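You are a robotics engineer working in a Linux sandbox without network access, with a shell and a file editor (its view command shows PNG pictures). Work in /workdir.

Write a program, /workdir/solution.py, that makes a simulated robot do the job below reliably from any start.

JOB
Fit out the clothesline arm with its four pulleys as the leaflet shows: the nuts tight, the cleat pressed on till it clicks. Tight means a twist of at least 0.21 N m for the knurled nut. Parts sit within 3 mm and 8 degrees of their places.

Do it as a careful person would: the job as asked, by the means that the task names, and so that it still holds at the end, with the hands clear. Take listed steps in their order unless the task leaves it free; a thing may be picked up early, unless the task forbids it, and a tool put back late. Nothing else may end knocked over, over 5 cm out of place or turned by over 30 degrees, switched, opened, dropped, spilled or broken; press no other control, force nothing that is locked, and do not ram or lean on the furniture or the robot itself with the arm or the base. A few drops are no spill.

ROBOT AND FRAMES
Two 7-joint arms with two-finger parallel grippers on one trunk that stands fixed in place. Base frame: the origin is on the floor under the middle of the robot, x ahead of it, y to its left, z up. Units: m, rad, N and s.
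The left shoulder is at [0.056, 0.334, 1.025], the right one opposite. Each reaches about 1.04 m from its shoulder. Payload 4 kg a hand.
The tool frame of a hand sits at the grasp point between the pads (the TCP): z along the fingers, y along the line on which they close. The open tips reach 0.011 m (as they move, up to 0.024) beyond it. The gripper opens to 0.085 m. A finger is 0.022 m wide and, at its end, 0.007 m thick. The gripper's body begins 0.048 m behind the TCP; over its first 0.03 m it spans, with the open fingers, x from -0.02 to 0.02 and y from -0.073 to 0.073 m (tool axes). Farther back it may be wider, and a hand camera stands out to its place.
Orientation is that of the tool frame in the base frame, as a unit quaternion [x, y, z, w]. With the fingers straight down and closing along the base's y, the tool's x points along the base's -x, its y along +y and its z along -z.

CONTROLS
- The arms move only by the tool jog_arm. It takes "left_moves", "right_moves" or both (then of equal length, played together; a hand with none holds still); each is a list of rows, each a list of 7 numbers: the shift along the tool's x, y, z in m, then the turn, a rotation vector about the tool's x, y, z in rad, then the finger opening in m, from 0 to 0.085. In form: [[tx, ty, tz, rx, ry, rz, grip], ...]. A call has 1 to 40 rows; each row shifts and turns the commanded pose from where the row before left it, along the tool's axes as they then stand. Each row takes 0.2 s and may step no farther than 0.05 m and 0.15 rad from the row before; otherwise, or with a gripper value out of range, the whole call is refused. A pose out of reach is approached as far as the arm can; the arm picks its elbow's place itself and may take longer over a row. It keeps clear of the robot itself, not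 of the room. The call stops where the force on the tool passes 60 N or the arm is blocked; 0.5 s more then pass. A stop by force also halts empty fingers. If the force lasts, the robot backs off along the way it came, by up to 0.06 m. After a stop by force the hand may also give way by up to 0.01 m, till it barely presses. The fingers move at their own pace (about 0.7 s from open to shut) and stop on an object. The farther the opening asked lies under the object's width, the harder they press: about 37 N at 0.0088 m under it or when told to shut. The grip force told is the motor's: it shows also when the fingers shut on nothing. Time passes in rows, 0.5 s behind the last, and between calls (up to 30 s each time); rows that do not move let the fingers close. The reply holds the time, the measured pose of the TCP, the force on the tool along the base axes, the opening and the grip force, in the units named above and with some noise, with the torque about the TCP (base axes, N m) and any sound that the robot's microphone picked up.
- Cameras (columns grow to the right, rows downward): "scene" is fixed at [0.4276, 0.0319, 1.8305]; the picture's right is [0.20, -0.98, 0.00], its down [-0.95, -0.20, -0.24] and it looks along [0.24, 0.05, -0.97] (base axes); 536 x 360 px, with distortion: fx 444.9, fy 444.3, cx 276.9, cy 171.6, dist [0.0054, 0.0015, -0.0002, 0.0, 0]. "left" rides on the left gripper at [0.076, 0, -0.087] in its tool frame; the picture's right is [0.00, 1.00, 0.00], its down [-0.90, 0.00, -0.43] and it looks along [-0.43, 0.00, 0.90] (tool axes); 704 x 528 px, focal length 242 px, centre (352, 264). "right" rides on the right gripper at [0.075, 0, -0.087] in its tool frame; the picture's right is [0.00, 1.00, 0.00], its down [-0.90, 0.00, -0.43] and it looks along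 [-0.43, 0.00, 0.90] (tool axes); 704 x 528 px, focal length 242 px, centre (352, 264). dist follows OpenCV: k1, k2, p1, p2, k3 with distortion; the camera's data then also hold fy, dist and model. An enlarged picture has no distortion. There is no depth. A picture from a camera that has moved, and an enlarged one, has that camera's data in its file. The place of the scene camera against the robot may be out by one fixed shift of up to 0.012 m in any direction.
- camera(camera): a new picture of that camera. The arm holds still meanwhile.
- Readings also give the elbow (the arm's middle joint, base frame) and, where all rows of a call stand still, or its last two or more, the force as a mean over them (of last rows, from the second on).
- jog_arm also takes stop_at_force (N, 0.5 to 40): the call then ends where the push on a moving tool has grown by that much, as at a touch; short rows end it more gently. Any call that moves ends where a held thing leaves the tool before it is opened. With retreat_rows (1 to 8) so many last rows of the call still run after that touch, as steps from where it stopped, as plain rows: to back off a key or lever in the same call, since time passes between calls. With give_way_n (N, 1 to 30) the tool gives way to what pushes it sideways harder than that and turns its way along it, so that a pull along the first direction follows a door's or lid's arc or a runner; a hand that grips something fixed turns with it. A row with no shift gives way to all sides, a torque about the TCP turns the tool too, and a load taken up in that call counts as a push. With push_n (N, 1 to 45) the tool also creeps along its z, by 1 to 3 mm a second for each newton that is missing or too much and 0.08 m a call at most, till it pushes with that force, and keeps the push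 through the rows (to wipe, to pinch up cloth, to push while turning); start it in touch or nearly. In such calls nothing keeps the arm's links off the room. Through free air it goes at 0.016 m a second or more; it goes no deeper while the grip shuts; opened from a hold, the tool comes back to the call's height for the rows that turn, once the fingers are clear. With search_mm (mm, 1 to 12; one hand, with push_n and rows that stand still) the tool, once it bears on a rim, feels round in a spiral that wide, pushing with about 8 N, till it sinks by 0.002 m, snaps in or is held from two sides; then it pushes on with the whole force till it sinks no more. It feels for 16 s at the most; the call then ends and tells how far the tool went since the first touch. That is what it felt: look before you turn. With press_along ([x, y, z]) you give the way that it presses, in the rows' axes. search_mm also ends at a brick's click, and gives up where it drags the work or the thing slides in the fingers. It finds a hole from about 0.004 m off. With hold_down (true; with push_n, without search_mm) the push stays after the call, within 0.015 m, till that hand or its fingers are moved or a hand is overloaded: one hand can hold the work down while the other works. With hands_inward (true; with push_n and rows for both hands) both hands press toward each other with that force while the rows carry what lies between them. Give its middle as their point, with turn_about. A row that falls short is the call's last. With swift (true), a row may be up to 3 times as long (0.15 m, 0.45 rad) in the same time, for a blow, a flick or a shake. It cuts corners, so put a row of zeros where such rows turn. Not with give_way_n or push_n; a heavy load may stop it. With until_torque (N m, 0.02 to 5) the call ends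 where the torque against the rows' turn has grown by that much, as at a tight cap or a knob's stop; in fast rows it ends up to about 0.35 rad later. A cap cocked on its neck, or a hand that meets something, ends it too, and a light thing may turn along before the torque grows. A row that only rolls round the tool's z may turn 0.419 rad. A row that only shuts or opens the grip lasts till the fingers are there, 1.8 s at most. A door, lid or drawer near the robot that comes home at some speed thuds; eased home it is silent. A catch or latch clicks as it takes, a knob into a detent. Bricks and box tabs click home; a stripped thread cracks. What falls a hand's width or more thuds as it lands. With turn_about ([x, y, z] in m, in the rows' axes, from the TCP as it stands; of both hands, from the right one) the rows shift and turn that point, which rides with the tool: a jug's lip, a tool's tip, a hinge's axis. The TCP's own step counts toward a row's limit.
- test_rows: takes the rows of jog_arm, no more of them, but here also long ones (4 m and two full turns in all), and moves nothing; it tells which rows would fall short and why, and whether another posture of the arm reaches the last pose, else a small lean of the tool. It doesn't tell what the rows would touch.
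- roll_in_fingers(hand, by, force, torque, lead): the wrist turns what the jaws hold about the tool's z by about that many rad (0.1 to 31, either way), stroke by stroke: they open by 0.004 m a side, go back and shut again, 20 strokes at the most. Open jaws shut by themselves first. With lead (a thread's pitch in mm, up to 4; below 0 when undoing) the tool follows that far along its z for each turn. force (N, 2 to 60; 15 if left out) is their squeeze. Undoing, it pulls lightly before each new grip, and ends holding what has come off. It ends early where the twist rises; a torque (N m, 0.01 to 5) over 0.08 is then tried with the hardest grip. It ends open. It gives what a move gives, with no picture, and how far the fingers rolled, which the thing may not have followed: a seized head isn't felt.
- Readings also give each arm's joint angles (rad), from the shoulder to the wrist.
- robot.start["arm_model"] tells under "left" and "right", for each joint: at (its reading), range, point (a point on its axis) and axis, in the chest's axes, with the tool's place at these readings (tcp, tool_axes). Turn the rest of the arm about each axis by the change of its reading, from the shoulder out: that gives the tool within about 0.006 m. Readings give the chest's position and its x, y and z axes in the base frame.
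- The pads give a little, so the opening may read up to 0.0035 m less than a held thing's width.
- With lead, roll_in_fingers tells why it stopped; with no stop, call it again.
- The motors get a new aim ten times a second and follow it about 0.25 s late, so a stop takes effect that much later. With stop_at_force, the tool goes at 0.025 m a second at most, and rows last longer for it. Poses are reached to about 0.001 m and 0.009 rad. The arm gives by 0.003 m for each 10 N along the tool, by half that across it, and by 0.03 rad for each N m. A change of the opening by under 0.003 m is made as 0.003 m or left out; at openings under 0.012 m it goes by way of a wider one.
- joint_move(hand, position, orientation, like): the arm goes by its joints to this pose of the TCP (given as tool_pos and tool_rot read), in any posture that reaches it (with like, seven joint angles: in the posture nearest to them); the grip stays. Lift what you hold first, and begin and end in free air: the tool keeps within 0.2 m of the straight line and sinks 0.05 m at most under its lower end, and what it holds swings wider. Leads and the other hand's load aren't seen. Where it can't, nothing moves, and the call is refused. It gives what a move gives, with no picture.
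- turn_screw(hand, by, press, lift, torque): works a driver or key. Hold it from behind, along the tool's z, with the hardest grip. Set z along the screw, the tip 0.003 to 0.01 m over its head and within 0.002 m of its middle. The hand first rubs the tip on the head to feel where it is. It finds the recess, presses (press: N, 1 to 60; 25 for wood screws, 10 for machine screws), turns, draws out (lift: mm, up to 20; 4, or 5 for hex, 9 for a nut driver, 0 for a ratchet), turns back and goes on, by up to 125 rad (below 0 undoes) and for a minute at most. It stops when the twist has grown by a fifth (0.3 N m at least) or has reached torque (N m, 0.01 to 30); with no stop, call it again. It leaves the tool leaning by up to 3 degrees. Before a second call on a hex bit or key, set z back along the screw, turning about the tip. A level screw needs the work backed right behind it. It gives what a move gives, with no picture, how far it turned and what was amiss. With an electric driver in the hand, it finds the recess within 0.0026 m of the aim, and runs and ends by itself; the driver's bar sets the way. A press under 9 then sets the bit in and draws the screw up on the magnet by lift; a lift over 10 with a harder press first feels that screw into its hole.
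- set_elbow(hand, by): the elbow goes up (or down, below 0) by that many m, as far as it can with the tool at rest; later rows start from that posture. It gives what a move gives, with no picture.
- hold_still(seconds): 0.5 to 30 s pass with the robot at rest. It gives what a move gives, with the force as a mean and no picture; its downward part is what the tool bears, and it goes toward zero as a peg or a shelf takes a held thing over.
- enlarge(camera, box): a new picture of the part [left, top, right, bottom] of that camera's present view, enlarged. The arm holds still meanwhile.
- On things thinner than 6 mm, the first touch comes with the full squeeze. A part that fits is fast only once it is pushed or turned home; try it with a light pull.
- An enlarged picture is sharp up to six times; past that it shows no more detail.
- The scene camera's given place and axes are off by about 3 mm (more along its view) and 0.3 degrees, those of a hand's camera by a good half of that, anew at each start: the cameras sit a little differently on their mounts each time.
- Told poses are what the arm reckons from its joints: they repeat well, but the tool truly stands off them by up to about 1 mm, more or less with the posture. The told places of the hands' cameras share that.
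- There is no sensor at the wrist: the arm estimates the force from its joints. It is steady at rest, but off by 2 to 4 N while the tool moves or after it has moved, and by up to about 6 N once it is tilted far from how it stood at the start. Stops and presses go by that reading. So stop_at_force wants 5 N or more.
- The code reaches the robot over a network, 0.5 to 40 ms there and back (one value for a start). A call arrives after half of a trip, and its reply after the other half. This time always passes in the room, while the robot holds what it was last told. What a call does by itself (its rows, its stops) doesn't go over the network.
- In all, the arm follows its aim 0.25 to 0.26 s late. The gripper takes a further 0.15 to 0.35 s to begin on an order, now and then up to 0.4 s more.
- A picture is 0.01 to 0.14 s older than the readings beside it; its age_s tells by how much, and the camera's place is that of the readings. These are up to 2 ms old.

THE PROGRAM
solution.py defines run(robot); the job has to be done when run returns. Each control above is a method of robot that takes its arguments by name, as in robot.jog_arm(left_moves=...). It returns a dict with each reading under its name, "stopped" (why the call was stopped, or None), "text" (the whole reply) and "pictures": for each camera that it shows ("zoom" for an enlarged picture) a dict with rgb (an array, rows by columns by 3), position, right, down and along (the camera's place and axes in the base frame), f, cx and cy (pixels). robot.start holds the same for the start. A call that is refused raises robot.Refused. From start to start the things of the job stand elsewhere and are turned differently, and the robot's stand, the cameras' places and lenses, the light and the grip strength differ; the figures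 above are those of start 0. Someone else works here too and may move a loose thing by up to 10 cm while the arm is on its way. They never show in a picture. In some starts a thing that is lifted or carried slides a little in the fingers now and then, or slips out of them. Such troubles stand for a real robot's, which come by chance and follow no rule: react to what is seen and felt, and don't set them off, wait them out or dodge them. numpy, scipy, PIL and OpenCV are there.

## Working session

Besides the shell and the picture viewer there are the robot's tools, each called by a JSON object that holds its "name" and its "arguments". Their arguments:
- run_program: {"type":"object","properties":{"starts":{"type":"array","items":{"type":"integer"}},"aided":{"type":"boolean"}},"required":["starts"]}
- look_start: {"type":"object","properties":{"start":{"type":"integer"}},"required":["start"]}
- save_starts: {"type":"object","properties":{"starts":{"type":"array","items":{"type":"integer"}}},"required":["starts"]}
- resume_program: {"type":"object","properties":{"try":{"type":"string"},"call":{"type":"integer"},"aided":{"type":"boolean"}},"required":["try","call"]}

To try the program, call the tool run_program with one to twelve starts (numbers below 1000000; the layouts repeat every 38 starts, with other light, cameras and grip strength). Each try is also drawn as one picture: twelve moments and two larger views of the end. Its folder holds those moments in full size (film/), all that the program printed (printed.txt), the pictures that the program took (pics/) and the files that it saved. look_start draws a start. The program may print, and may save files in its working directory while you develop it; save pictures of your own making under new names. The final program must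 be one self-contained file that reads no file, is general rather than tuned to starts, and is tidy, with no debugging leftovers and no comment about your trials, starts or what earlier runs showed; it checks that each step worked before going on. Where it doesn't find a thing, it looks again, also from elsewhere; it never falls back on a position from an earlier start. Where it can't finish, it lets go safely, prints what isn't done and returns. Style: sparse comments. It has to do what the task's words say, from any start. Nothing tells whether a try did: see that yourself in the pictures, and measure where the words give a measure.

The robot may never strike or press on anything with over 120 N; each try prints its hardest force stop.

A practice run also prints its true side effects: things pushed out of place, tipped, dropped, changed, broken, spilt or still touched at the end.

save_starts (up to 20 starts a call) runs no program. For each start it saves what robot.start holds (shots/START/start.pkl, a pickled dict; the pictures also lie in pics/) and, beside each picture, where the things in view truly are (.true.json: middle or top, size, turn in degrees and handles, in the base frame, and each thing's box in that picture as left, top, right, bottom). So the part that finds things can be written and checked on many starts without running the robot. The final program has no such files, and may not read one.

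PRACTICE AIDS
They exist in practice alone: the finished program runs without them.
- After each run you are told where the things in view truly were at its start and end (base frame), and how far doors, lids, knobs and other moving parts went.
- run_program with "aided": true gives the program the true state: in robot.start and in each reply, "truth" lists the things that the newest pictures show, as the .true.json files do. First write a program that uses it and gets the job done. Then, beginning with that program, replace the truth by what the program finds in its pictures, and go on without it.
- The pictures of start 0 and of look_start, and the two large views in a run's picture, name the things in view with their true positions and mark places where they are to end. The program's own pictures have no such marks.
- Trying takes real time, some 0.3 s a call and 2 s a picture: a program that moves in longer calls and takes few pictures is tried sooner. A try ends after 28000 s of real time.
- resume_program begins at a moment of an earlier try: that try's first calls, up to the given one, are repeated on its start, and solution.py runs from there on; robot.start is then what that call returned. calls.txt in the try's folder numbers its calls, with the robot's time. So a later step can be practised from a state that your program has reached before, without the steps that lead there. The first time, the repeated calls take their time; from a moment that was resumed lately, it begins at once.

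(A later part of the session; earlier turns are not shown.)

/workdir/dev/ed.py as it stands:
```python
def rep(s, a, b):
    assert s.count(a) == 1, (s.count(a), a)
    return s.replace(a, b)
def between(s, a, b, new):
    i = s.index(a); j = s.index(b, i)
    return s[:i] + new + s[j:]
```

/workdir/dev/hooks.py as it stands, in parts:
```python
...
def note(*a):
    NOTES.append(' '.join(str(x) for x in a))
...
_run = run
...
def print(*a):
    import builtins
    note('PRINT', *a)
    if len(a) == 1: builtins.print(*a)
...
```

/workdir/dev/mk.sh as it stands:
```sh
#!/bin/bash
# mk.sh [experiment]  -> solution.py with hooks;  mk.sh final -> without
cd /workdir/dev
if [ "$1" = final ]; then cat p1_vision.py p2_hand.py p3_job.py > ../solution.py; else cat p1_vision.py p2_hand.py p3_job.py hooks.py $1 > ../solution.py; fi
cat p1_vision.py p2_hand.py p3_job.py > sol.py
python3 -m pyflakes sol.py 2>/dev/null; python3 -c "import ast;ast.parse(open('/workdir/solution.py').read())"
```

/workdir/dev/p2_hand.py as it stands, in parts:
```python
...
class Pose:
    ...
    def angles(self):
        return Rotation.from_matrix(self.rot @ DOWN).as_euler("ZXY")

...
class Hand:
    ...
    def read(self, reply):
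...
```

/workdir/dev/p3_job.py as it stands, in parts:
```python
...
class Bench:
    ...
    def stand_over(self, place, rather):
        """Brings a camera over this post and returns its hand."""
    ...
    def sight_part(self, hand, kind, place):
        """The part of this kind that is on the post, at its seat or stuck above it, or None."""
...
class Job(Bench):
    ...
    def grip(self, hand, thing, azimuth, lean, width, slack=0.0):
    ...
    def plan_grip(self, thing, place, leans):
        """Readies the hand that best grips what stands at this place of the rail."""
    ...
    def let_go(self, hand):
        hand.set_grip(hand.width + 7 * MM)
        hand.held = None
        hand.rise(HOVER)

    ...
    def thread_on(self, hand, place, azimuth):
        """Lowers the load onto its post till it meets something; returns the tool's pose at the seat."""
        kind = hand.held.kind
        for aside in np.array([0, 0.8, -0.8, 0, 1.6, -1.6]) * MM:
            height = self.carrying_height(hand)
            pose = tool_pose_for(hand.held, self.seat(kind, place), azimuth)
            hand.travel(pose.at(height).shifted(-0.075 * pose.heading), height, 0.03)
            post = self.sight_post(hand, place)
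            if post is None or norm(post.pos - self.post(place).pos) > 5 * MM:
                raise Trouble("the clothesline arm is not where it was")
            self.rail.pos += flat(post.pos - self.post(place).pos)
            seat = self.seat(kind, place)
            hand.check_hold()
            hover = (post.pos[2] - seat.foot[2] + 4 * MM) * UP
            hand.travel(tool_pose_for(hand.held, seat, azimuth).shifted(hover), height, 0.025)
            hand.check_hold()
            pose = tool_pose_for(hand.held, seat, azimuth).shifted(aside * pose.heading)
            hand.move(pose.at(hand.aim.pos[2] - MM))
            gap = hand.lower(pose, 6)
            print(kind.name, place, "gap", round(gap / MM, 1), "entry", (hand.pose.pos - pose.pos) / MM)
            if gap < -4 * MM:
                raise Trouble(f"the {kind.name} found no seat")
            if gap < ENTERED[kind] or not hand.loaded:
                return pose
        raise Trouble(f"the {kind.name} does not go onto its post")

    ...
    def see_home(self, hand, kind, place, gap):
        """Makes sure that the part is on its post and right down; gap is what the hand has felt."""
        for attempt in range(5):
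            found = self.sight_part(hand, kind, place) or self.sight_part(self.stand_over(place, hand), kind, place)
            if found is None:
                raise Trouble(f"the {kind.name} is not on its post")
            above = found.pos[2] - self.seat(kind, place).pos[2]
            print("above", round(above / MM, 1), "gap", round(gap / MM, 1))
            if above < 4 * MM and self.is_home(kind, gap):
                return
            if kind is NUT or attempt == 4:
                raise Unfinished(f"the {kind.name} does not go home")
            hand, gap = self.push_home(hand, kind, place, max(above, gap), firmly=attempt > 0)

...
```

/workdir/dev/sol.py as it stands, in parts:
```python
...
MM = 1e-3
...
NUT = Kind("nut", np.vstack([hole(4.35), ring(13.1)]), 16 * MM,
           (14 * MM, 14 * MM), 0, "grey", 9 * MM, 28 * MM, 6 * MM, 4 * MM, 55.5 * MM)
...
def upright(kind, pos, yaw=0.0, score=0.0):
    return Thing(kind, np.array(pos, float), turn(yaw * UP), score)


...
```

{"name": "run_program", "arguments": {"starts": [2,4,8,12,1,3,6,9], "aided": true}}

```text
start 2: the program ran to its end; ended at 338 s after 170 calls; force stops 0; side effects: none; picture: runs/031_start2/film.png
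truly, at the start (base frame, m): clothesline arm middle [0.68, 0.046, 0.77], turned -86.0 degrees; pulley bush middle [0.553, 0.454, 0.753], turned -93.0 degrees; line pulley middle [0.708, 0.416, 0.751], turned -93.0 degrees; line guard middle [0.729, -0.214, 0.758], turned -94.0 degrees; pulley bush middle [0.551, 0.4, 0.753], turned -93.0 degrees; line pulley middle [0.703, 0.316, 0.751], turned -93.0 degrees; line guard middle [0.725, -0.268, 0.758], turned -94.0 degrees; pulley bush middle [0.548, 0.346, 0.753], turned -93.0 degrees; line pulley middle [0.622, 0.42, 0.751], turned -93.0 degrees; line guard middle [0.721, -0.322, 0.758], turned -94.0 degrees; pulley bush middle [0.546, 0.292, 0.753], turned -93.0 degrees; line pulley middle [0.617, 0.32, 0.751], turned -93.0 degrees; line guard middle [0.718, -0.376, 0.758], turned -94.0 degrees; knurled nut middle [0.646, -0.208, 0.752], turned -94.0 degrees; knurled nut middle [0.642, -0.262, 0.752], turned -94.0 degrees; knurled nut middle [0.639, -0.316, 0.752], turned -94.0 degrees
truly, at the end (base frame, m): clothesline arm middle [0.68, 0.046, 0.77], turned -86.0 degrees; pulley bush middle [0.553, 0.454, 0.753], turned -93.0 degrees; line pulley middle [0.708, 0.416, 0.751], turned -93.0 degrees; line guard middle [0.603, -0.025, 0.754], turned 144.0 degrees; pulley bush middle [0.579, 0.12, 0.75], turned 41.0 degrees; line pulley middle [0.703, 0.316, 0.751], turned -93.0 degrees; line guard middle [0.725, -0.268, 0.758], turned -94.0 degrees; pulley bush middle [0.548, 0.346, 0.753], turned -93.0 degrees; line pulley middle [0.622, 0.42, 0.751], turned -93.0 degrees; line guard middle [0.721, -0.322, 0.758], turned -94.0 degrees; pulley bush middle [0.546, 0.292, 0.753], turned -93.0 degrees; line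 pulley middle [0.617, 0.32, 0.751], turned -93.0 degrees; line guard middle [0.718, -0.376, 0.758], turned -94.0 degrees; knurled nut middle [0.646, -0.208, 0.752], turned -94.0 degrees; knurled nut middle [0.641, -0.037, 0.748], turned -98.0 degrees; knurled nut middle [0.639, -0.316, 0.752], turned -94.0 degrees
  the bush has slipped out of the fingers
  the bush has slipped out of the fingers
bush 58 134 171 s 4 [('y bush', [579, 120, 750], 41.0, 0)]
nut 149 155 8 s 4 [('ed nut', [638, -33, 748], -97.0, 0)]
guard 164 170 9 s 4 [(' guard', [603, -25, 754], 144.0, 0)]

start 4: the program ran to its end; ended at 403 s after 197 calls; force stops 0; side effects: none; picture: runs/031_start4/film.png
truly, at the start (base frame, m): clothesline arm middle [0.679, 0.052, 0.77], turned -93.0 degrees; pulley bush middle [0.553, 0.451, 0.753], turned -90.0 degrees; line pulley middle [0.709, 0.42, 0.751], turned -90.0 degrees; line guard middle [0.723, -0.211, 0.758], turned -92.0 degrees; pulley bush middle [0.553, 0.397, 0.753], turned -90.0 degrees; line pulley middle [0.709, 0.32, 0.751], turned -90.0 degrees; line guard middle [0.721, -0.265, 0.758], turned -92.0 degrees; pulley bush middle [0.553, 0.343, 0.753], turned -90.0 degrees; line pulley middle [0.623, 0.42, 0.751], turned -90.0 degrees; line guard middle [0.719, -0.319, 0.758], turned -92.0 degrees; pulley bush middle [0.553, 0.289, 0.753], turned -90.0 degrees; line pulley middle [0.623, 0.32, 0.751], turned -90.0 degrees; line guard middle [0.718, -0.373, 0.758], turned -92.0 degrees; knurled nut middle [0.64, -0.209, 0.752], turned -92.0 degrees; knurled nut middle [0.638, -0.263, 0.752], turned -92.0 degrees; knurled nut middle [0.636, -0.317, 0.752], turned -92.0 degrees
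truly, at the end (base frame, m): clothesline arm middle [0.679, 0.052, 0.77], turned -93.0 degrees; pulley bush middle [0.553, 0.451, 0.753], turned -90.0 degrees; line pulley middle [0.709, 0.42, 0.751], turned -90.0 degrees; line guard middle [0.473, -0.093, 0.754], turned 136.0 degrees; pulley bush middle [0.552, 0.397, 0.753], turned -92.0 degrees; line pulley middle [0.709, 0.32, 0.751], turned -90.0 degrees; line guard middle [0.721, -0.265, 0.758], turned -92.0 degrees; pulley bush middle [0.553, 0.343, 0.753], turned -90.0 degrees; line pulley middle [0.623, 0.42, 0.751], turned -90.0 degrees; line guard middle [0.719, -0.319, 0.758], turned -92.0 degrees; pulley bush middle [0.553, 0.289, 0.753], turned -90.0 degrees; line pulley middle [0.623, 0.32, 0.751], turned -90.0 degrees; line guard middle [0.718, -0.373, 0.758], turned -92.0 degrees; knurled nut middle [0.64, -0.209, 0.752], turned -92.0 degrees; knurled nut middle [0.638, -0.263, 0.752], turned -92.0 degrees; knurled nut middle [0.526, 0.028, 0.748], turned 33.0 degrees
bush the left hand did not get there: out of reach
nut 72 129 123 s 4 [('ed nut', [526, 28, 748], 33.0, 0)]
guard 139 196 132 s 4 [(' guard', [473, -93, 754], 136.0, 0)]

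start 8: the program ran to its end; ended at 153 s after 94 calls; force stops 0; side effects: none; picture: runs/031_start8/film.png
truly, at the start (base frame, m): clothesline arm middle [0.593, 0.145, 0.77], turned -85.0 degrees; pulley bush middle [0.464, 0.551, 0.753], turned -89.0 degrees; line pulley middle [0.62, 0.521, 0.751], turned -89.0 degrees; line guard middle [0.6, -0.109, 0.758], turned -90.0 degrees; pulley bush middle [0.464, 0.497, 0.753], turned -89.0 degrees; line pulley middle [0.621, 0.421, 0.751], turned -89.0 degrees; line guard middle [0.6, -0.163, 0.758], turned -90.0 degrees; pulley bush middle [0.465, 0.443, 0.753], turned -89.0 degrees; line pulley middle [0.534, 0.52, 0.751], turned -89.0 degrees; line guard middle [0.6, -0.217, 0.758], turned -90.0 degrees; pulley bush middle [0.465, 0.389, 0.753], turned -89.0 degrees; line pulley middle [0.535, 0.42, 0.751], turned -89.0 degrees; line guard middle [0.6, -0.271, 0.758], turned -90.0 degrees; knurled nut middle [0.517, -0.109, 0.752], turned -90.0 degrees; knurled nut middle [0.517, -0.163, 0.752], turned -90.0 degrees; knurled nut middle [0.517, -0.217, 0.752], turned -90.0 degrees
truly, at the end (base frame, m): clothesline arm middle [0.593, 0.145, 0.77], turned -85.0 degrees; pulley bush middle [0.464, 0.551, 0.753], turned -89.0 degrees; line pulley middle [0.62, 0.521, 0.751], turned -89.0 degrees; line guard middle [0.566, -0.013, 0.763], turned -109.0 degrees; pulley bush middle [0.464, 0.497, 0.753], turned -89.0 degrees; line pulley middle [0.621, 0.421, 0.751], turned -89.0 degrees; line guard middle [0.6, -0.163, 0.758], turned -90.0 degrees; pulley bush middle [0.526, 0.473, 0.753], turned -92.0 degrees; line pulley middle [0.534, 0.52, 0.751], turned -89.0 degrees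; line guard middle [0.6, -0.217, 0.758], turned -90.0 degrees; pulley bush middle [0.465, 0.389, 0.753], turned -89.0 degrees; line pulley middle [0.535, 0.42, 0.751], turned -89.0 degrees; line guard middle [0.6, -0.271, 0.758], turned -90.0 degrees; knurled nut middle [0.517, -0.109, 0.752], turned -90.0 degrees; knurled nut middle [0.538, -0.032, 0.748], turned -100.0 degrees; knurled nut middle [0.517, -0.217, 0.752], turned -90.0 degrees
bush the bush was not gripped
nut 66 72 8 s 4 [('ed nut', [536, -31, 748], -94.0, 0)]
guard 80 94 21 s 4 [(' guard', [566, -13, 763], -109.0, 16)]

start 12: the program ran to its end; ended at 195 s after 111 calls; force stops 0; side effects: none; picture: runs/031_start12/film.png
truly, at the start (base frame, m): clothesline arm middle [0.619, 0.007, 0.77], turned -89.0 degrees; pulley bush middle [0.521, 0.403, 0.753], turned -86.0 degrees; line pulley middle [0.679, 0.384, 0.751], turned -86.0 degrees; line guard middle [0.666, -0.256, 0.758], turned -92.0 degrees; pulley bush middle [0.525, 0.349, 0.753], turned -86.0 degrees; line pulley middle [0.686, 0.284, 0.751], turned -86.0 degrees; line guard middle [0.664, -0.31, 0.758], turned -92.0 degrees; pulley bush middle [0.529, 0.296, 0.753], turned -86.0 degrees; line pulley middle [0.593, 0.378, 0.751], turned -86.0 degrees; line guard middle [0.662, -0.364, 0.758], turned -92.0 degrees; pulley bush middle [0.533, 0.242, 0.753], turned -86.0 degrees; line pulley middle [0.6, 0.278, 0.751], turned -86.0 degrees; line guard middle [0.659, -0.418, 0.758], turned -92.0 degrees; knurled nut middle [0.583, -0.253, 0.752], turned -92.0 degrees; knurled nut middle [0.581, -0.306, 0.752], turned -92.0 degrees; knurled nut middle [0.579, -0.36, 0.752], turned -92.0 degrees
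truly, at the end (base frame, m): clothesline arm middle [0.619, 0.007, 0.77], turned -89.0 degrees; pulley bush middle [0.521, 0.403, 0.753], turned -86.0 degrees; line pulley middle [0.679, 0.384, 0.751], turned -86.0 degrees; line guard middle [0.509, -0.055, 0.754], turned -40.0 degrees; pulley bush middle [0.525, 0.349, 0.753], turned -86.0 degrees; line pulley middle [0.686, 0.284, 0.751], turned -86.0 degrees; line guard middle [0.664, -0.31, 0.758], turned -92.0 degrees; pulley bush middle [0.529, 0.296, 0.753], turned -86.0 degrees; line pulley middle [0.593, 0.378, 0.751], turned -86.0 degrees; line guard middle [0.662, -0.364, 0.758], turned -92.0 degrees; pulley bush middle [0.533, 0.242, 0.753], turned -86.0 degrees; line pulley middle [0.6, 0.278, 0.751], turned -86.0 degrees; line guard middle [0.659, -0.418, 0.758], turned -92.0 degrees; knurled nut middle [0.583, -0.253, 0.752], turned -92.0 degrees; knurled nut middle [0.503, -0.174, 0.748], turned -99.0 degrees; knurled nut middle [0.579, -0.36, 0.752], turned -92.0 degrees
bush the left hand did not get there: out of reach
nut 72 78 8 s 4 [('ed nut', [503, -174, 748], -99.0, 0)]
guard 86 110 44 s 4 [(' guard', [509, -55, 754], -40.0, 0)]

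start 1: the program ran to its end; ended at 368 s after 184 calls; force stops 0; side effects: none; picture: runs/031_start1/film.png
truly, at the start (base frame, m): clothesline arm middle [0.695, 0.134, 0.77], turned -99.0 degrees; pulley bush middle [0.513, 0.585, 0.753], turned -87.0 degrees; line pulley middle [0.671, 0.563, 0.751], turned -87.0 degrees; line guard middle [0.709, -0.102, 0.758], turned -90.0 degrees; pulley bush middle [0.516, 0.532, 0.753], turned -87.0 degrees; line pulley middle [0.676, 0.463, 0.751], turned -87.0 degrees; line guard middle [0.71, -0.156, 0.758], turned -90.0 degrees; pulley bush middle [0.519, 0.478, 0.753], turned -87.0 degrees; line pulley middle [0.585, 0.558, 0.751], turned -87.0 degrees; line guard middle [0.71, -0.21, 0.758], turned -90.0 degrees; pulley bush middle [0.522, 0.424, 0.753], turned -87.0 degrees; line pulley middle [0.59, 0.458, 0.751], turned -87.0 degrees; line guard middle [0.711, -0.264, 0.758], turned -90.0 degrees; knurled nut middle [0.626, -0.103, 0.752], turned -90.0 degrees; knurled nut middle [0.627, -0.157, 0.752], turned -90.0 degrees; knurled nut middle [0.627, -0.211, 0.752], turned -90.0 degrees
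truly, at the end (base frame, m): clothesline arm middle [0.695, 0.134, 0.77], turned -99.0 degrees; pulley bush middle [0.513, 0.585, 0.753], turned -87.0 degrees; line pulley middle [0.671, 0.563, 0.751], turned -87.0 degrees; line guard middle [0.709, -0.102, 0.758], turned -90.0 degrees; pulley bush middle [0.516, 0.532, 0.753], turned -87.0 degrees; line pulley middle [0.676, 0.463, 0.751], turned -87.0 degrees; line guard middle [0.714, -0.158, 0.758], turned -87.0 degrees; pulley bush middle [0.493, 0.079, 0.75], turned -28.0 degrees; line pulley middle [0.585, 0.558, 0.751], turned -87.0 degrees; line guard middle [0.566, 0.0, 0.754], turned -35.0 degrees; pulley bush middle [0.522, 0.424, 0.753], turned -87.0 degrees; line pulley middle [0.59, 0.458, 0.751], turned -87.0 degrees; line guard middle [0.711, -0.264, 0.758], turned -90.0 degrees; knurled nut middle [0.626, -0.105, 0.752], turned -90.0 degrees; knurled nut middle [0.627, -0.157, 0.752], turned -90.0 degrees; knurled nut middle [0.665, -0.141, 0.752], turned 105.0 degrees
bush 58 99 88 s 4 [('y bush', [493, 79, 750], -28.0, 0)]
nut 113 119 9 s 4 [('ed nut', [665, -141, 752], 105.0, 0)]
guard 128 184 123 s 4 [(' guard', [566, 0, 754], -35.0, 0)]

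start 3: the program ran to its end; ended at 382 s after 188 calls; force stops 0; side effects: none; picture: runs/031_start3/film.png
truly, at the start (base frame, m): clothesline arm middle [0.755, 0.056, 0.77], turned -90.0 degrees; pulley bush middle [0.617, 0.456, 0.753], turned -86.0 degrees; line pulley middle [0.775, 0.435, 0.751], turned -86.0 degrees; line guard middle [0.779, -0.207, 0.758], turned -95.0 degrees; pulley bush middle [0.621, 0.402, 0.753], turned -86.0 degrees; line pulley middle [0.782, 0.335, 0.751], turned -86.0 degrees; line guard middle [0.774, -0.261, 0.758], turned -95.0 degrees; pulley bush middle [0.625, 0.348, 0.753], turned -86.0 degrees; line pulley middle [0.689, 0.43, 0.751], turned -86.0 degrees; line guard middle [0.769, -0.315, 0.758], turned -95.0 degrees; pulley bush middle [0.628, 0.294, 0.753], turned -86.0 degrees; line pulley middle [0.696, 0.33, 0.751], turned -86.0 degrees; line guard middle [0.765, -0.369, 0.758], turned -95.0 degrees; knurled nut middle [0.696, -0.2, 0.752], turned -95.0 degrees; knurled nut middle [0.691, -0.254, 0.752], turned -95.0 degrees; knurled nut middle [0.687, -0.308, 0.752], turned -95.0 degrees
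truly, at the end (base frame, m): clothesline arm middle [0.755, 0.056, 0.77], turned -90.0 degrees; pulley bush middle [0.617, 0.456, 0.753], turned -86.0 degrees; line pulley middle [0.775, 0.435, 0.751], turned -86.0 degrees; line guard middle [0.779, -0.205, 0.758], turned -95.0 degrees; pulley bush middle [0.621, 0.402, 0.753], turned -86.0 degrees; line pulley middle [0.782, 0.335, 0.751], turned -86.0 degrees; line guard middle [0.757, -0.249, 0.758], turned -52.0 degrees; pulley bush middle [0.617, -0.047, 0.75], turned -163.0 degrees; line pulley middle [0.689, 0.43, 0.751], turned -86.0 degrees; line guard middle [0.769, -0.315, 0.758], turned -95.0 degrees; pulley bush middle [0.628, 0.294, 0.753], turned -86.0 degrees; line pulley middle [0.696, 0.33, 0.751], turned -86.0 degrees; line guard middle [0.765, -0.369, 0.758], turned -95.0 degrees; knurled nut middle [0.696, -0.2, 0.752], turned -95.0 degrees; knurled nut middle [0.691, -0.254, 0.752], turned -95.0 degrees; knurled nut middle [0.544, -0.001, 0.748], turned -71.0 degrees
  the bush has slipped out of the fingers
bush 57 100 96 s 4 [('y bush', [617, -47, 750], -163.0, 0)]
nut 114 172 132 s 4 [('ed nut', [544, -1, 748], -71.0, 0)]
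guard 182 188 10 s 4 [(' guard', [757, -249, 758], -52.0, 0)]

start 6: the program ran to its end; ended at 268 s after 144 calls; force stops 0; side effects: none; picture: runs/031_start6/film.png
truly, at the start (base frame, m): clothesline arm middle [0.651, 0.085, 0.77], turned -74.0 degrees; pulley bush middle [0.522, 0.496, 0.753], turned -90.0 degrees; line pulley middle [0.678, 0.466, 0.751], turned -90.0 degrees; line guard middle [0.647, -0.157, 0.758], turned -90.0 degrees; pulley bush middle [0.522, 0.442, 0.753], turned -90.0 degrees; line pulley middle [0.679, 0.366, 0.751], turned -90.0 degrees; line guard middle [0.647, -0.211, 0.758], turned -90.0 degrees; pulley bush middle [0.523, 0.388, 0.753], turned -90.0 degrees; line pulley middle [0.592, 0.465, 0.751], turned -90.0 degrees; line guard middle [0.647, -0.265, 0.758], turned -90.0 degrees; pulley bush middle [0.523, 0.334, 0.753], turned -90.0 degrees; line pulley middle [0.593, 0.365, 0.751], turned -90.0 degrees; line guard middle [0.647, -0.319, 0.758], turned -90.0 degrees; knurled nut middle [0.564, -0.157, 0.752], turned -90.0 degrees; knurled nut middle [0.564, -0.211, 0.752], turned -90.0 degrees; knurled nut middle [0.564, -0.265, 0.752], turned -90.0 degrees
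truly, at the end (base frame, m): clothesline arm middle [0.651, 0.085, 0.77], turned -74.0 degrees; pulley bush middle [0.522, 0.496, 0.753], turned -90.0 degrees; line pulley middle [0.678, 0.466, 0.751], turned -90.0 degrees; line guard middle [0.639, -0.164, 0.758], turned -73.0 degrees; pulley bush middle [0.523, 0.441, 0.753], turned -92.0 degrees; line pulley middle [0.679, 0.366, 0.751], turned -90.0 degrees; line guard middle [0.647, -0.211, 0.758], turned -90.0 degrees; pulley bush middle [0.523, 0.388, 0.753], turned -90.0 degrees; line pulley middle [0.592, 0.465, 0.751], turned -90.0 degrees; line guard middle [0.647, -0.265, 0.758], turned -90.0 degrees; pulley bush middle [0.523, 0.334, 0.753], turned -90.0 degrees; line pulley middle [0.593, 0.365, 0.751], turned -90.0 degrees; line guard middle [0.647, -0.319, 0.758], turned -90.0 degrees; knurled nut middle [0.564, -0.157, 0.752], turned -90.0 degrees; knurled nut middle [0.502, 0.059, 0.748], turned -126.0 degrees; knurled nut middle [0.564, -0.265, 0.752], turned -90.0 degrees
bush the left hand did not get there: out of reach
nut 72 128 118 s 4 [('ed nut', [502, 59, 748], -126.0, 0)]
guard 137 143 9 s 4 [(' guard', [639, -164, 758], -73.0, 0)]

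start 9: the program ran to its end; ended at 205 s after 113 calls; force stops 0; side effects: none; picture: runs/031_start9/film.png
truly, at the start (base frame, m): clothesline arm middle [0.739, 0.099, 0.77], turned -77.0 degrees; pulley bush middle [0.597, 0.506, 0.753], turned -92.0 degrees; line pulley middle [0.752, 0.47, 0.751], turned -92.0 degrees; line guard middle [0.75, -0.159, 0.758], turned -90.0 degrees; pulley bush middle [0.596, 0.452, 0.753], turned -92.0 degrees; line pulley middle [0.749, 0.37, 0.751], turned -92.0 degrees; line guard middle [0.75, -0.213, 0.758], turned -90.0 degrees; pulley bush middle [0.594, 0.399, 0.753], turned -92.0 degrees; line pulley middle [0.666, 0.473, 0.751], turned -92.0 degrees; line guard middle [0.75, -0.267, 0.758], turned -90.0 degrees; pulley bush middle [0.592, 0.345, 0.753], turned -92.0 degrees; line pulley middle [0.663, 0.373, 0.751], turned -92.0 degrees; line guard middle [0.75, -0.321, 0.758], turned -90.0 degrees; knurled nut middle [0.667, -0.159, 0.752], turned -90.0 degrees; knurled nut middle [0.667, -0.213, 0.752], turned -90.0 degrees; knurled nut middle [0.667, -0.267, 0.752], turned -90.0 degrees
truly, at the end (base frame, m): clothesline arm middle [0.739, 0.099, 0.77], turned -77.0 degrees; pulley bush middle [0.597, 0.506, 0.753], turned -92.0 degrees; line pulley middle [0.752, 0.47, 0.751], turned -92.0 degrees; line guard middle [0.75, -0.159, 0.758], turned -90.0 degrees; pulley bush middle [0.596, 0.452, 0.753], turned -92.0 degrees; line pulley middle [0.749, 0.37, 0.751], turned -92.0 degrees; line guard middle [0.75, -0.213, 0.758], turned -90.0 degrees; pulley bush middle [0.61, 0.338, 0.752], turned -76.0 degrees; line pulley middle [0.666, 0.473, 0.751], turned -92.0 degrees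; line guard middle [0.75, -0.267, 0.758], turned -90.0 degrees; pulley bush middle [0.592, 0.345, 0.753], turned -92.0 degrees; line pulley middle [0.663, 0.373, 0.751], turned -92.0 degrees; line guard middle [0.749, -0.321, 0.758], turned -93.0 degrees; knurled nut middle [0.668, -0.16, 0.752], turned -92.0 degrees; knurled nut middle [0.667, -0.213, 0.752], turned -90.0 degrees; knurled nut middle [0.615, -0.096, 0.748], turned 76.0 degrees
 short
bush 58 76 32 s 3 [('y bush', [610, 338, 752], -76.0, 101), ('y bush', [592, 345, 753], -92.0, 0)]
nut 91 98 9 s 4 [('ed nut', [615, -96, 748], 76.0, 0)]
guard 107 113 10 s 4 [(' guard', [749, -321, 758], -93.0, 0)]
```

```bash
cd /workdir; for s in 2 3 1; do echo == $s; grep -v '^    @' runs/031_start$s/notes.txt | awk '/^TIP_UP.*bush/{c=9} c&&c--' | cut -c1-250; done; echo; grep -v '^    @' runs/031_start8/notes.txt | awk '/^TAKE .*bush/{c=9} c&&c--' | cut -c1-250
```

```text
== 2
TIP_UP [83]  bush [528.7  38.  761. ] yaw 34.4 tilt 0.0 s0.60 0.6
  #84 jog_ l n12 t151.2 r206 p[380.1 499.6 980.5] w27.2 F[ 0.5 -2.4  0. ] T[ 0.36  0.06 -0.02] q6 1.08 q7 0.49   
  #85 jog_ r n16 t155.7 r209 p[539.1  45.  792.5] w30.4 F[-1.1 -1.   0.5] T[ 0.2  -0.12  0.07] q6 1.55 q7 -0.24   
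  #86 jog_ r n5 t157.3 r211 p[538.7  44.5 767.9] w30.4 F[-0.9  0.6  0.7] T[ 0.05 -0.15  0.2 ] q6 1.51 q7 -0.25 {'stop_at_force': 8}  
  #87 jog_ r n1 t159.3 r213 p[539.2  44.6 768.4] w13.6 F[-0.6  0.7  2.7] T[-0.02 -0.07  0.19] q6 1.50 q7 -0.25   
  #88 jog_ r n6 t161.0 r216 p[538.5  44.7 887.1] w13.6 F[ 0.9 -0.2  0. ] T[ 0.11  0.11 -0.05] q6 1.74 q7 -0.21   
  #89 join r n0 t168.1 r227 p[509.9 136.9 862.8] w0.0 F[ 0.5  0.6 -2.4] T[-0.04 -0.27  0.06] q6 -0.68 q7 0.43 {'position': [0.5147489866148246, 0.027872161741946143, 0.888], 'like': [0.532, 1.129, -0.531, 0.585, 0.428, -1.742, -0.215], 'orientation':
PUT_DOWN [89]  bush [528.7  38.  760. ] yaw 34.4 tilt 0.0 s0.00 0.6
TROUBLE put_down the bush has slipped out of the fingers
TIP_UP [120]  bush [528.7  35.7 765. ] yaw 37.8 tilt 0.0 s0.61 0.6599999999999999
  #121 jog_ l n12 t240.0 r318 p[380.1 498.7 979.4] w27.2 F[-0.3  0.7 -0.3] T[-0.08 -0.12 -0.13] q6 1.08 q7 0.55   
  #122 jog_ r n16 t244.5 r321 p[538.2  43.2 793.1] w30.4 F[-0.1  0.1  0.6] T[-0.13 -0.04 -0.02] q6 1.50 q7 0.05   
  #123 jog_ r n5 t246.0 r322 p[538.3  43.  768. ] w30.4 F[ 0.  -0.2  1.2] T[ 0.12 -0.07  0.21] q6 1.46 q7 0.06 {'stop_at_force': 8}  
  #124 jog_ r n1 t247.3 r324 p[538.2  43.2 768.3] w13.2 F[-0.3  0.   1.3] T[ 0.12 -0.15  0.22] q6 1.46 q7 0.05   
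  #125 jog_ r n6 t249.8 r328 p[538.6  43.1 888.1] w13.2 F[-0.2  0.   0.2] T[ 0.02 -0.01 -0.1 ] q6 1.71 q7 0.04   
  #126 join r n0 t256.3 r338 p[592.2  60.1 868.2] w0.0 F[-0.1  0.4 -3.4] T[-0.15 -0.39  0.11] q6 -0.03 q7 0.39 {'position': [0.5150636433083271, 0.025243759906289232, 0.888], 'like': [0.693, 1.079, 0.127, 0.606, -0.105, -1.712, 0.038], 'orientation':
PUT_DOWN [126]  bush [528.7  35.7 760. ] yaw 37.8 tilt 0.0 s0.00 0.6599999999999999
TROUBLE put_down the bush has slipped out of the fingers
== 3
TIP_UP [82]  bush [548.3   8.  761. ] yaw 37.8 tilt 0.0 s0.61 0.6599999999999999
  #83 jog_ l n13 t151.3 r204 p[380.  499.4 980.6] w27.3 F[-1.   0.4  0.3] T[ 0.11 -0.05  0.02] q6 1.09 q7 0.45   
  #84 jog_ r n16 t155.2 r207 p[560.3  15.6 793. ] w29.7 F[-0.6 -0.4  1.4] T[-0.17 -0.01 -0.49] q6 1.56 q7 -0.15   
  #85 hold r n0 t156.2 r208 p[560.3  15.5 793.2] w29.7 F[-0.2 -0.3  1.6] T[-0.09 -0.08 -0.41] q6 1.55 q7 -0.15 {'seconds': 0.5}  
  #86 jog_ r n5 t157.7 r210 p[559.6  15.4 768.1] w29.7 F[-0.6 -0.3  2. ] T[ 0.07 -0.19 -0.11] q6 1.51 q7 -0.17 {'stop_at_force': 8}  
  #87 jog_ r n1 t159.8 r212 p[559.6  15.4 768.2] w13.5 F[-0.3 -0.4  2.3] T[ 0.05 -0.19 -0.13] q6 1.52 q7 -0.17   
  #88 jog_ r n6 t161.7 r215 p[558.   15.1 887.1] w0.0 F[ 0.1 -1.2  1.8] T[ 0.27 -0.1  -0.23] q6 1.75 q7 -0.13  stopped in row 6 (right hand): the held thing left the tool; the commanded pose is now the ['heard: thud']
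  #89 join r n0 t170.6 r225 p[535.4  -3.4 888. ] w0.0 F[ 3.  -0.7 -3.6] T[ 0.46 -0.05  0.37] q6 -1.12 q7 0.52 {'position': [0.5356492723668954, -0.0031882773822329985, 0.888], 'like': [0.475, 1.131, -0.567, 0.592, 0.482, -1.749, -0.126], 'orientation
PUT_DOWN [89]  bush [548.3   8.  760. ] yaw 37.8 tilt 0.0 s0.00 0.6599999999999999
== 1
TIP_UP [83]  bush [495.7  80.  765. ] yaw 41.3 tilt 0.0 s0.62 0.7200000000000002
  #84 jog_ l n11 t149.7 r206 p[379.6 501.5 980.6] w27.2 F[-1.7  1.1 -0.5] T[-0.17 -0.17  0.04] q6 1.09 q7 0.54   
  #85 jog_ r n17 t154.4 r210 p[506.9  87.8 793.5] w29.7 F[-0.9  1.1  0.2] T[-0.23 -0.02  0.19] q6 1.54 q7 -0.18   
  #86 jog_ r n6 t156.9 r212 p[505.   88.8 768.7] w29.7 F[-1.5 -0.2 -0.9] T[ 0.01 -0.22  0.08] q6 1.50 q7 -0.19 {'stop_at_force': 8}  
  #87 jog_ r n1 t158.4 r214 p[505.2  88.5 767.9] w13.2 F[-1.  -0.2 -0.9] T[-0.05 -0.17  0.11] q6 1.49 q7 -0.19   
  #88 jog_ r n6 t160.1 r216 p[505.7  88.6 888.2] w13.2 F[-0.8  0.1 -2. ] T[-0.3  -0.13 -0.12] q6 1.75 q7 -0.16   
  #89 join r n0 t169.4 r232 p[483.3  69.6 888.5] w13.2 F[-0.1  1.7  1.3] T[-0.01  0.18 -0.01] q6 -1.16 q7 0.35 {'position': [0.48307671611209535, 0.06909637786210068, 0.888], 'like': [0.644, 1.133, -0.459, 0.552, 0.372, -1.752, -0.162], 'orientation'
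PUT_DOWN [89]  bush [495.7  80.  760. ] yaw 41.3 tilt 0.0 s0.00 0.7200000000000002
  #90 jog_ r n4 t170.7 r234 p[482.5  69.4 784.9] w13.2 F[2.3 0.8 2.1] T[-0.12  0.42  0.4 ] q6 -1.43 q7 0.33   

TAKE [44] left bush [464. 442. 763.] yaw 0.0 tilt 0.0 s0.75 lean 0.00 cross False take 0.26 put 0.26 cost 0.0
  #45 jog_ l n9 t72.3 r100 p[395.8 423.5 833.1] w29.9 F[ 1.  -1.  -0.4] T[0.14 0.1  0.03] q6 0.58 q7 -0.15   
  #47 jog_ l n3 t73.6 r104 p[463.4 441.3 793.3] w29.9 F[1.4 1.  0. ] T[-0.09  0.14 -0.04] q6 0.59 q7 -0.20   
  #48 jog_ l n5 t75.9 r106 p[463.4 441.4 772.1] w29.9 F[-0.4  0.3  0.1] T[0.01 0.07 0.06] q6 0.54 q7 -0.21 {'stop_at_force': 8}  
  #49 jog_ l n1 t77.0 r107 p[463.  442.3 772.2] w0.0 F[ 0.4 -1.2  0.4] T[0.22 0.17 0.03] q6 0.53 q7 -0.20   
  #50 jog_ l n1 t78.1 r108 p[463.  442.3 772.1] w23.9 F[ 0.4 -1.2  0.5] T[0.21 0.18 0.03] q6 0.53 q7 -0.20   
TROUBLE take the bush was not gripped
FREE_HANDS [50] 
  #51 jog_ l n4 t79.4 r109 p[462.8 441.4 833.4] w23.9 F[ 1.2 -0.7 -0.4] T[ 0.1   0.29 -0.07] q6 0.70 q7 -0.16   
```

```bash
cd /workdir/dev; python3 - <<'E'
from ed import *
p=open('p3_job.py').read()
p=rep(p,'''            print(kind.name, place, "gap", round(gap / MM, 1), "entry", (hand.pose.pos - pose.pos) / MM)\n''','')
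p=rep(p,'''            print("above", round(above / MM, 1), "gap", round(gap / MM, 1))\n''','')
open('p3_job.py','w').write(p)
E
cat > x14.py <<'E'
JOBS = []
_init = Job.__init__
def _keep(self, robot):
    _init(self, robot); JOBS.append(self)
Job.__init__ = _keep
def exp(robot):
    import builtins
    _run(robot)
    job = JOBS[-1]
    builtins.print('fitted', len(job.fitted), 'at', SPY.clock)
    for place in (0, 2):
        hand = job.stand_over(place, job.left)
        found = job.sight_part(hand, NUT, place)
        nut = upright(NUT, found.pos)
        plan = job.plan_grip(nut, place, (0.0,)); hand = plan.hand
        job.grip(hand, nut, plan.take, 0.0, NUT.width)
        r = hand.read(robot.hold_still(seconds=1)); t0 = r[hand.side + '_ft_torque'][2]; a0 = hand.pose.angles[0]
        out = []
        for k in range(24):
            r = hand.read(robot.jog_arm(**{hand.side + '_moves': [[0, 0, 0, 0, 0, 0.004 if k < 8 else 0.02, 0]] + [[0] * 7] * 3}))
            dt = r[hand.side + '_ft_torque'][2] - t0
            out.append(f"{(a0 - hand.pose.angles[0]) * 1e3:.0f}:{dt:.2f}")
            if abs(dt) > 0.5: break
        hand.aim = hand.pose
        note('TORQUE', place, ' '.join(out))
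        job.let_go(hand)
DEV = exp
E
./mk.sh x14.py; awk 'length>120' p?_*.py
```

```text
(no output)
```

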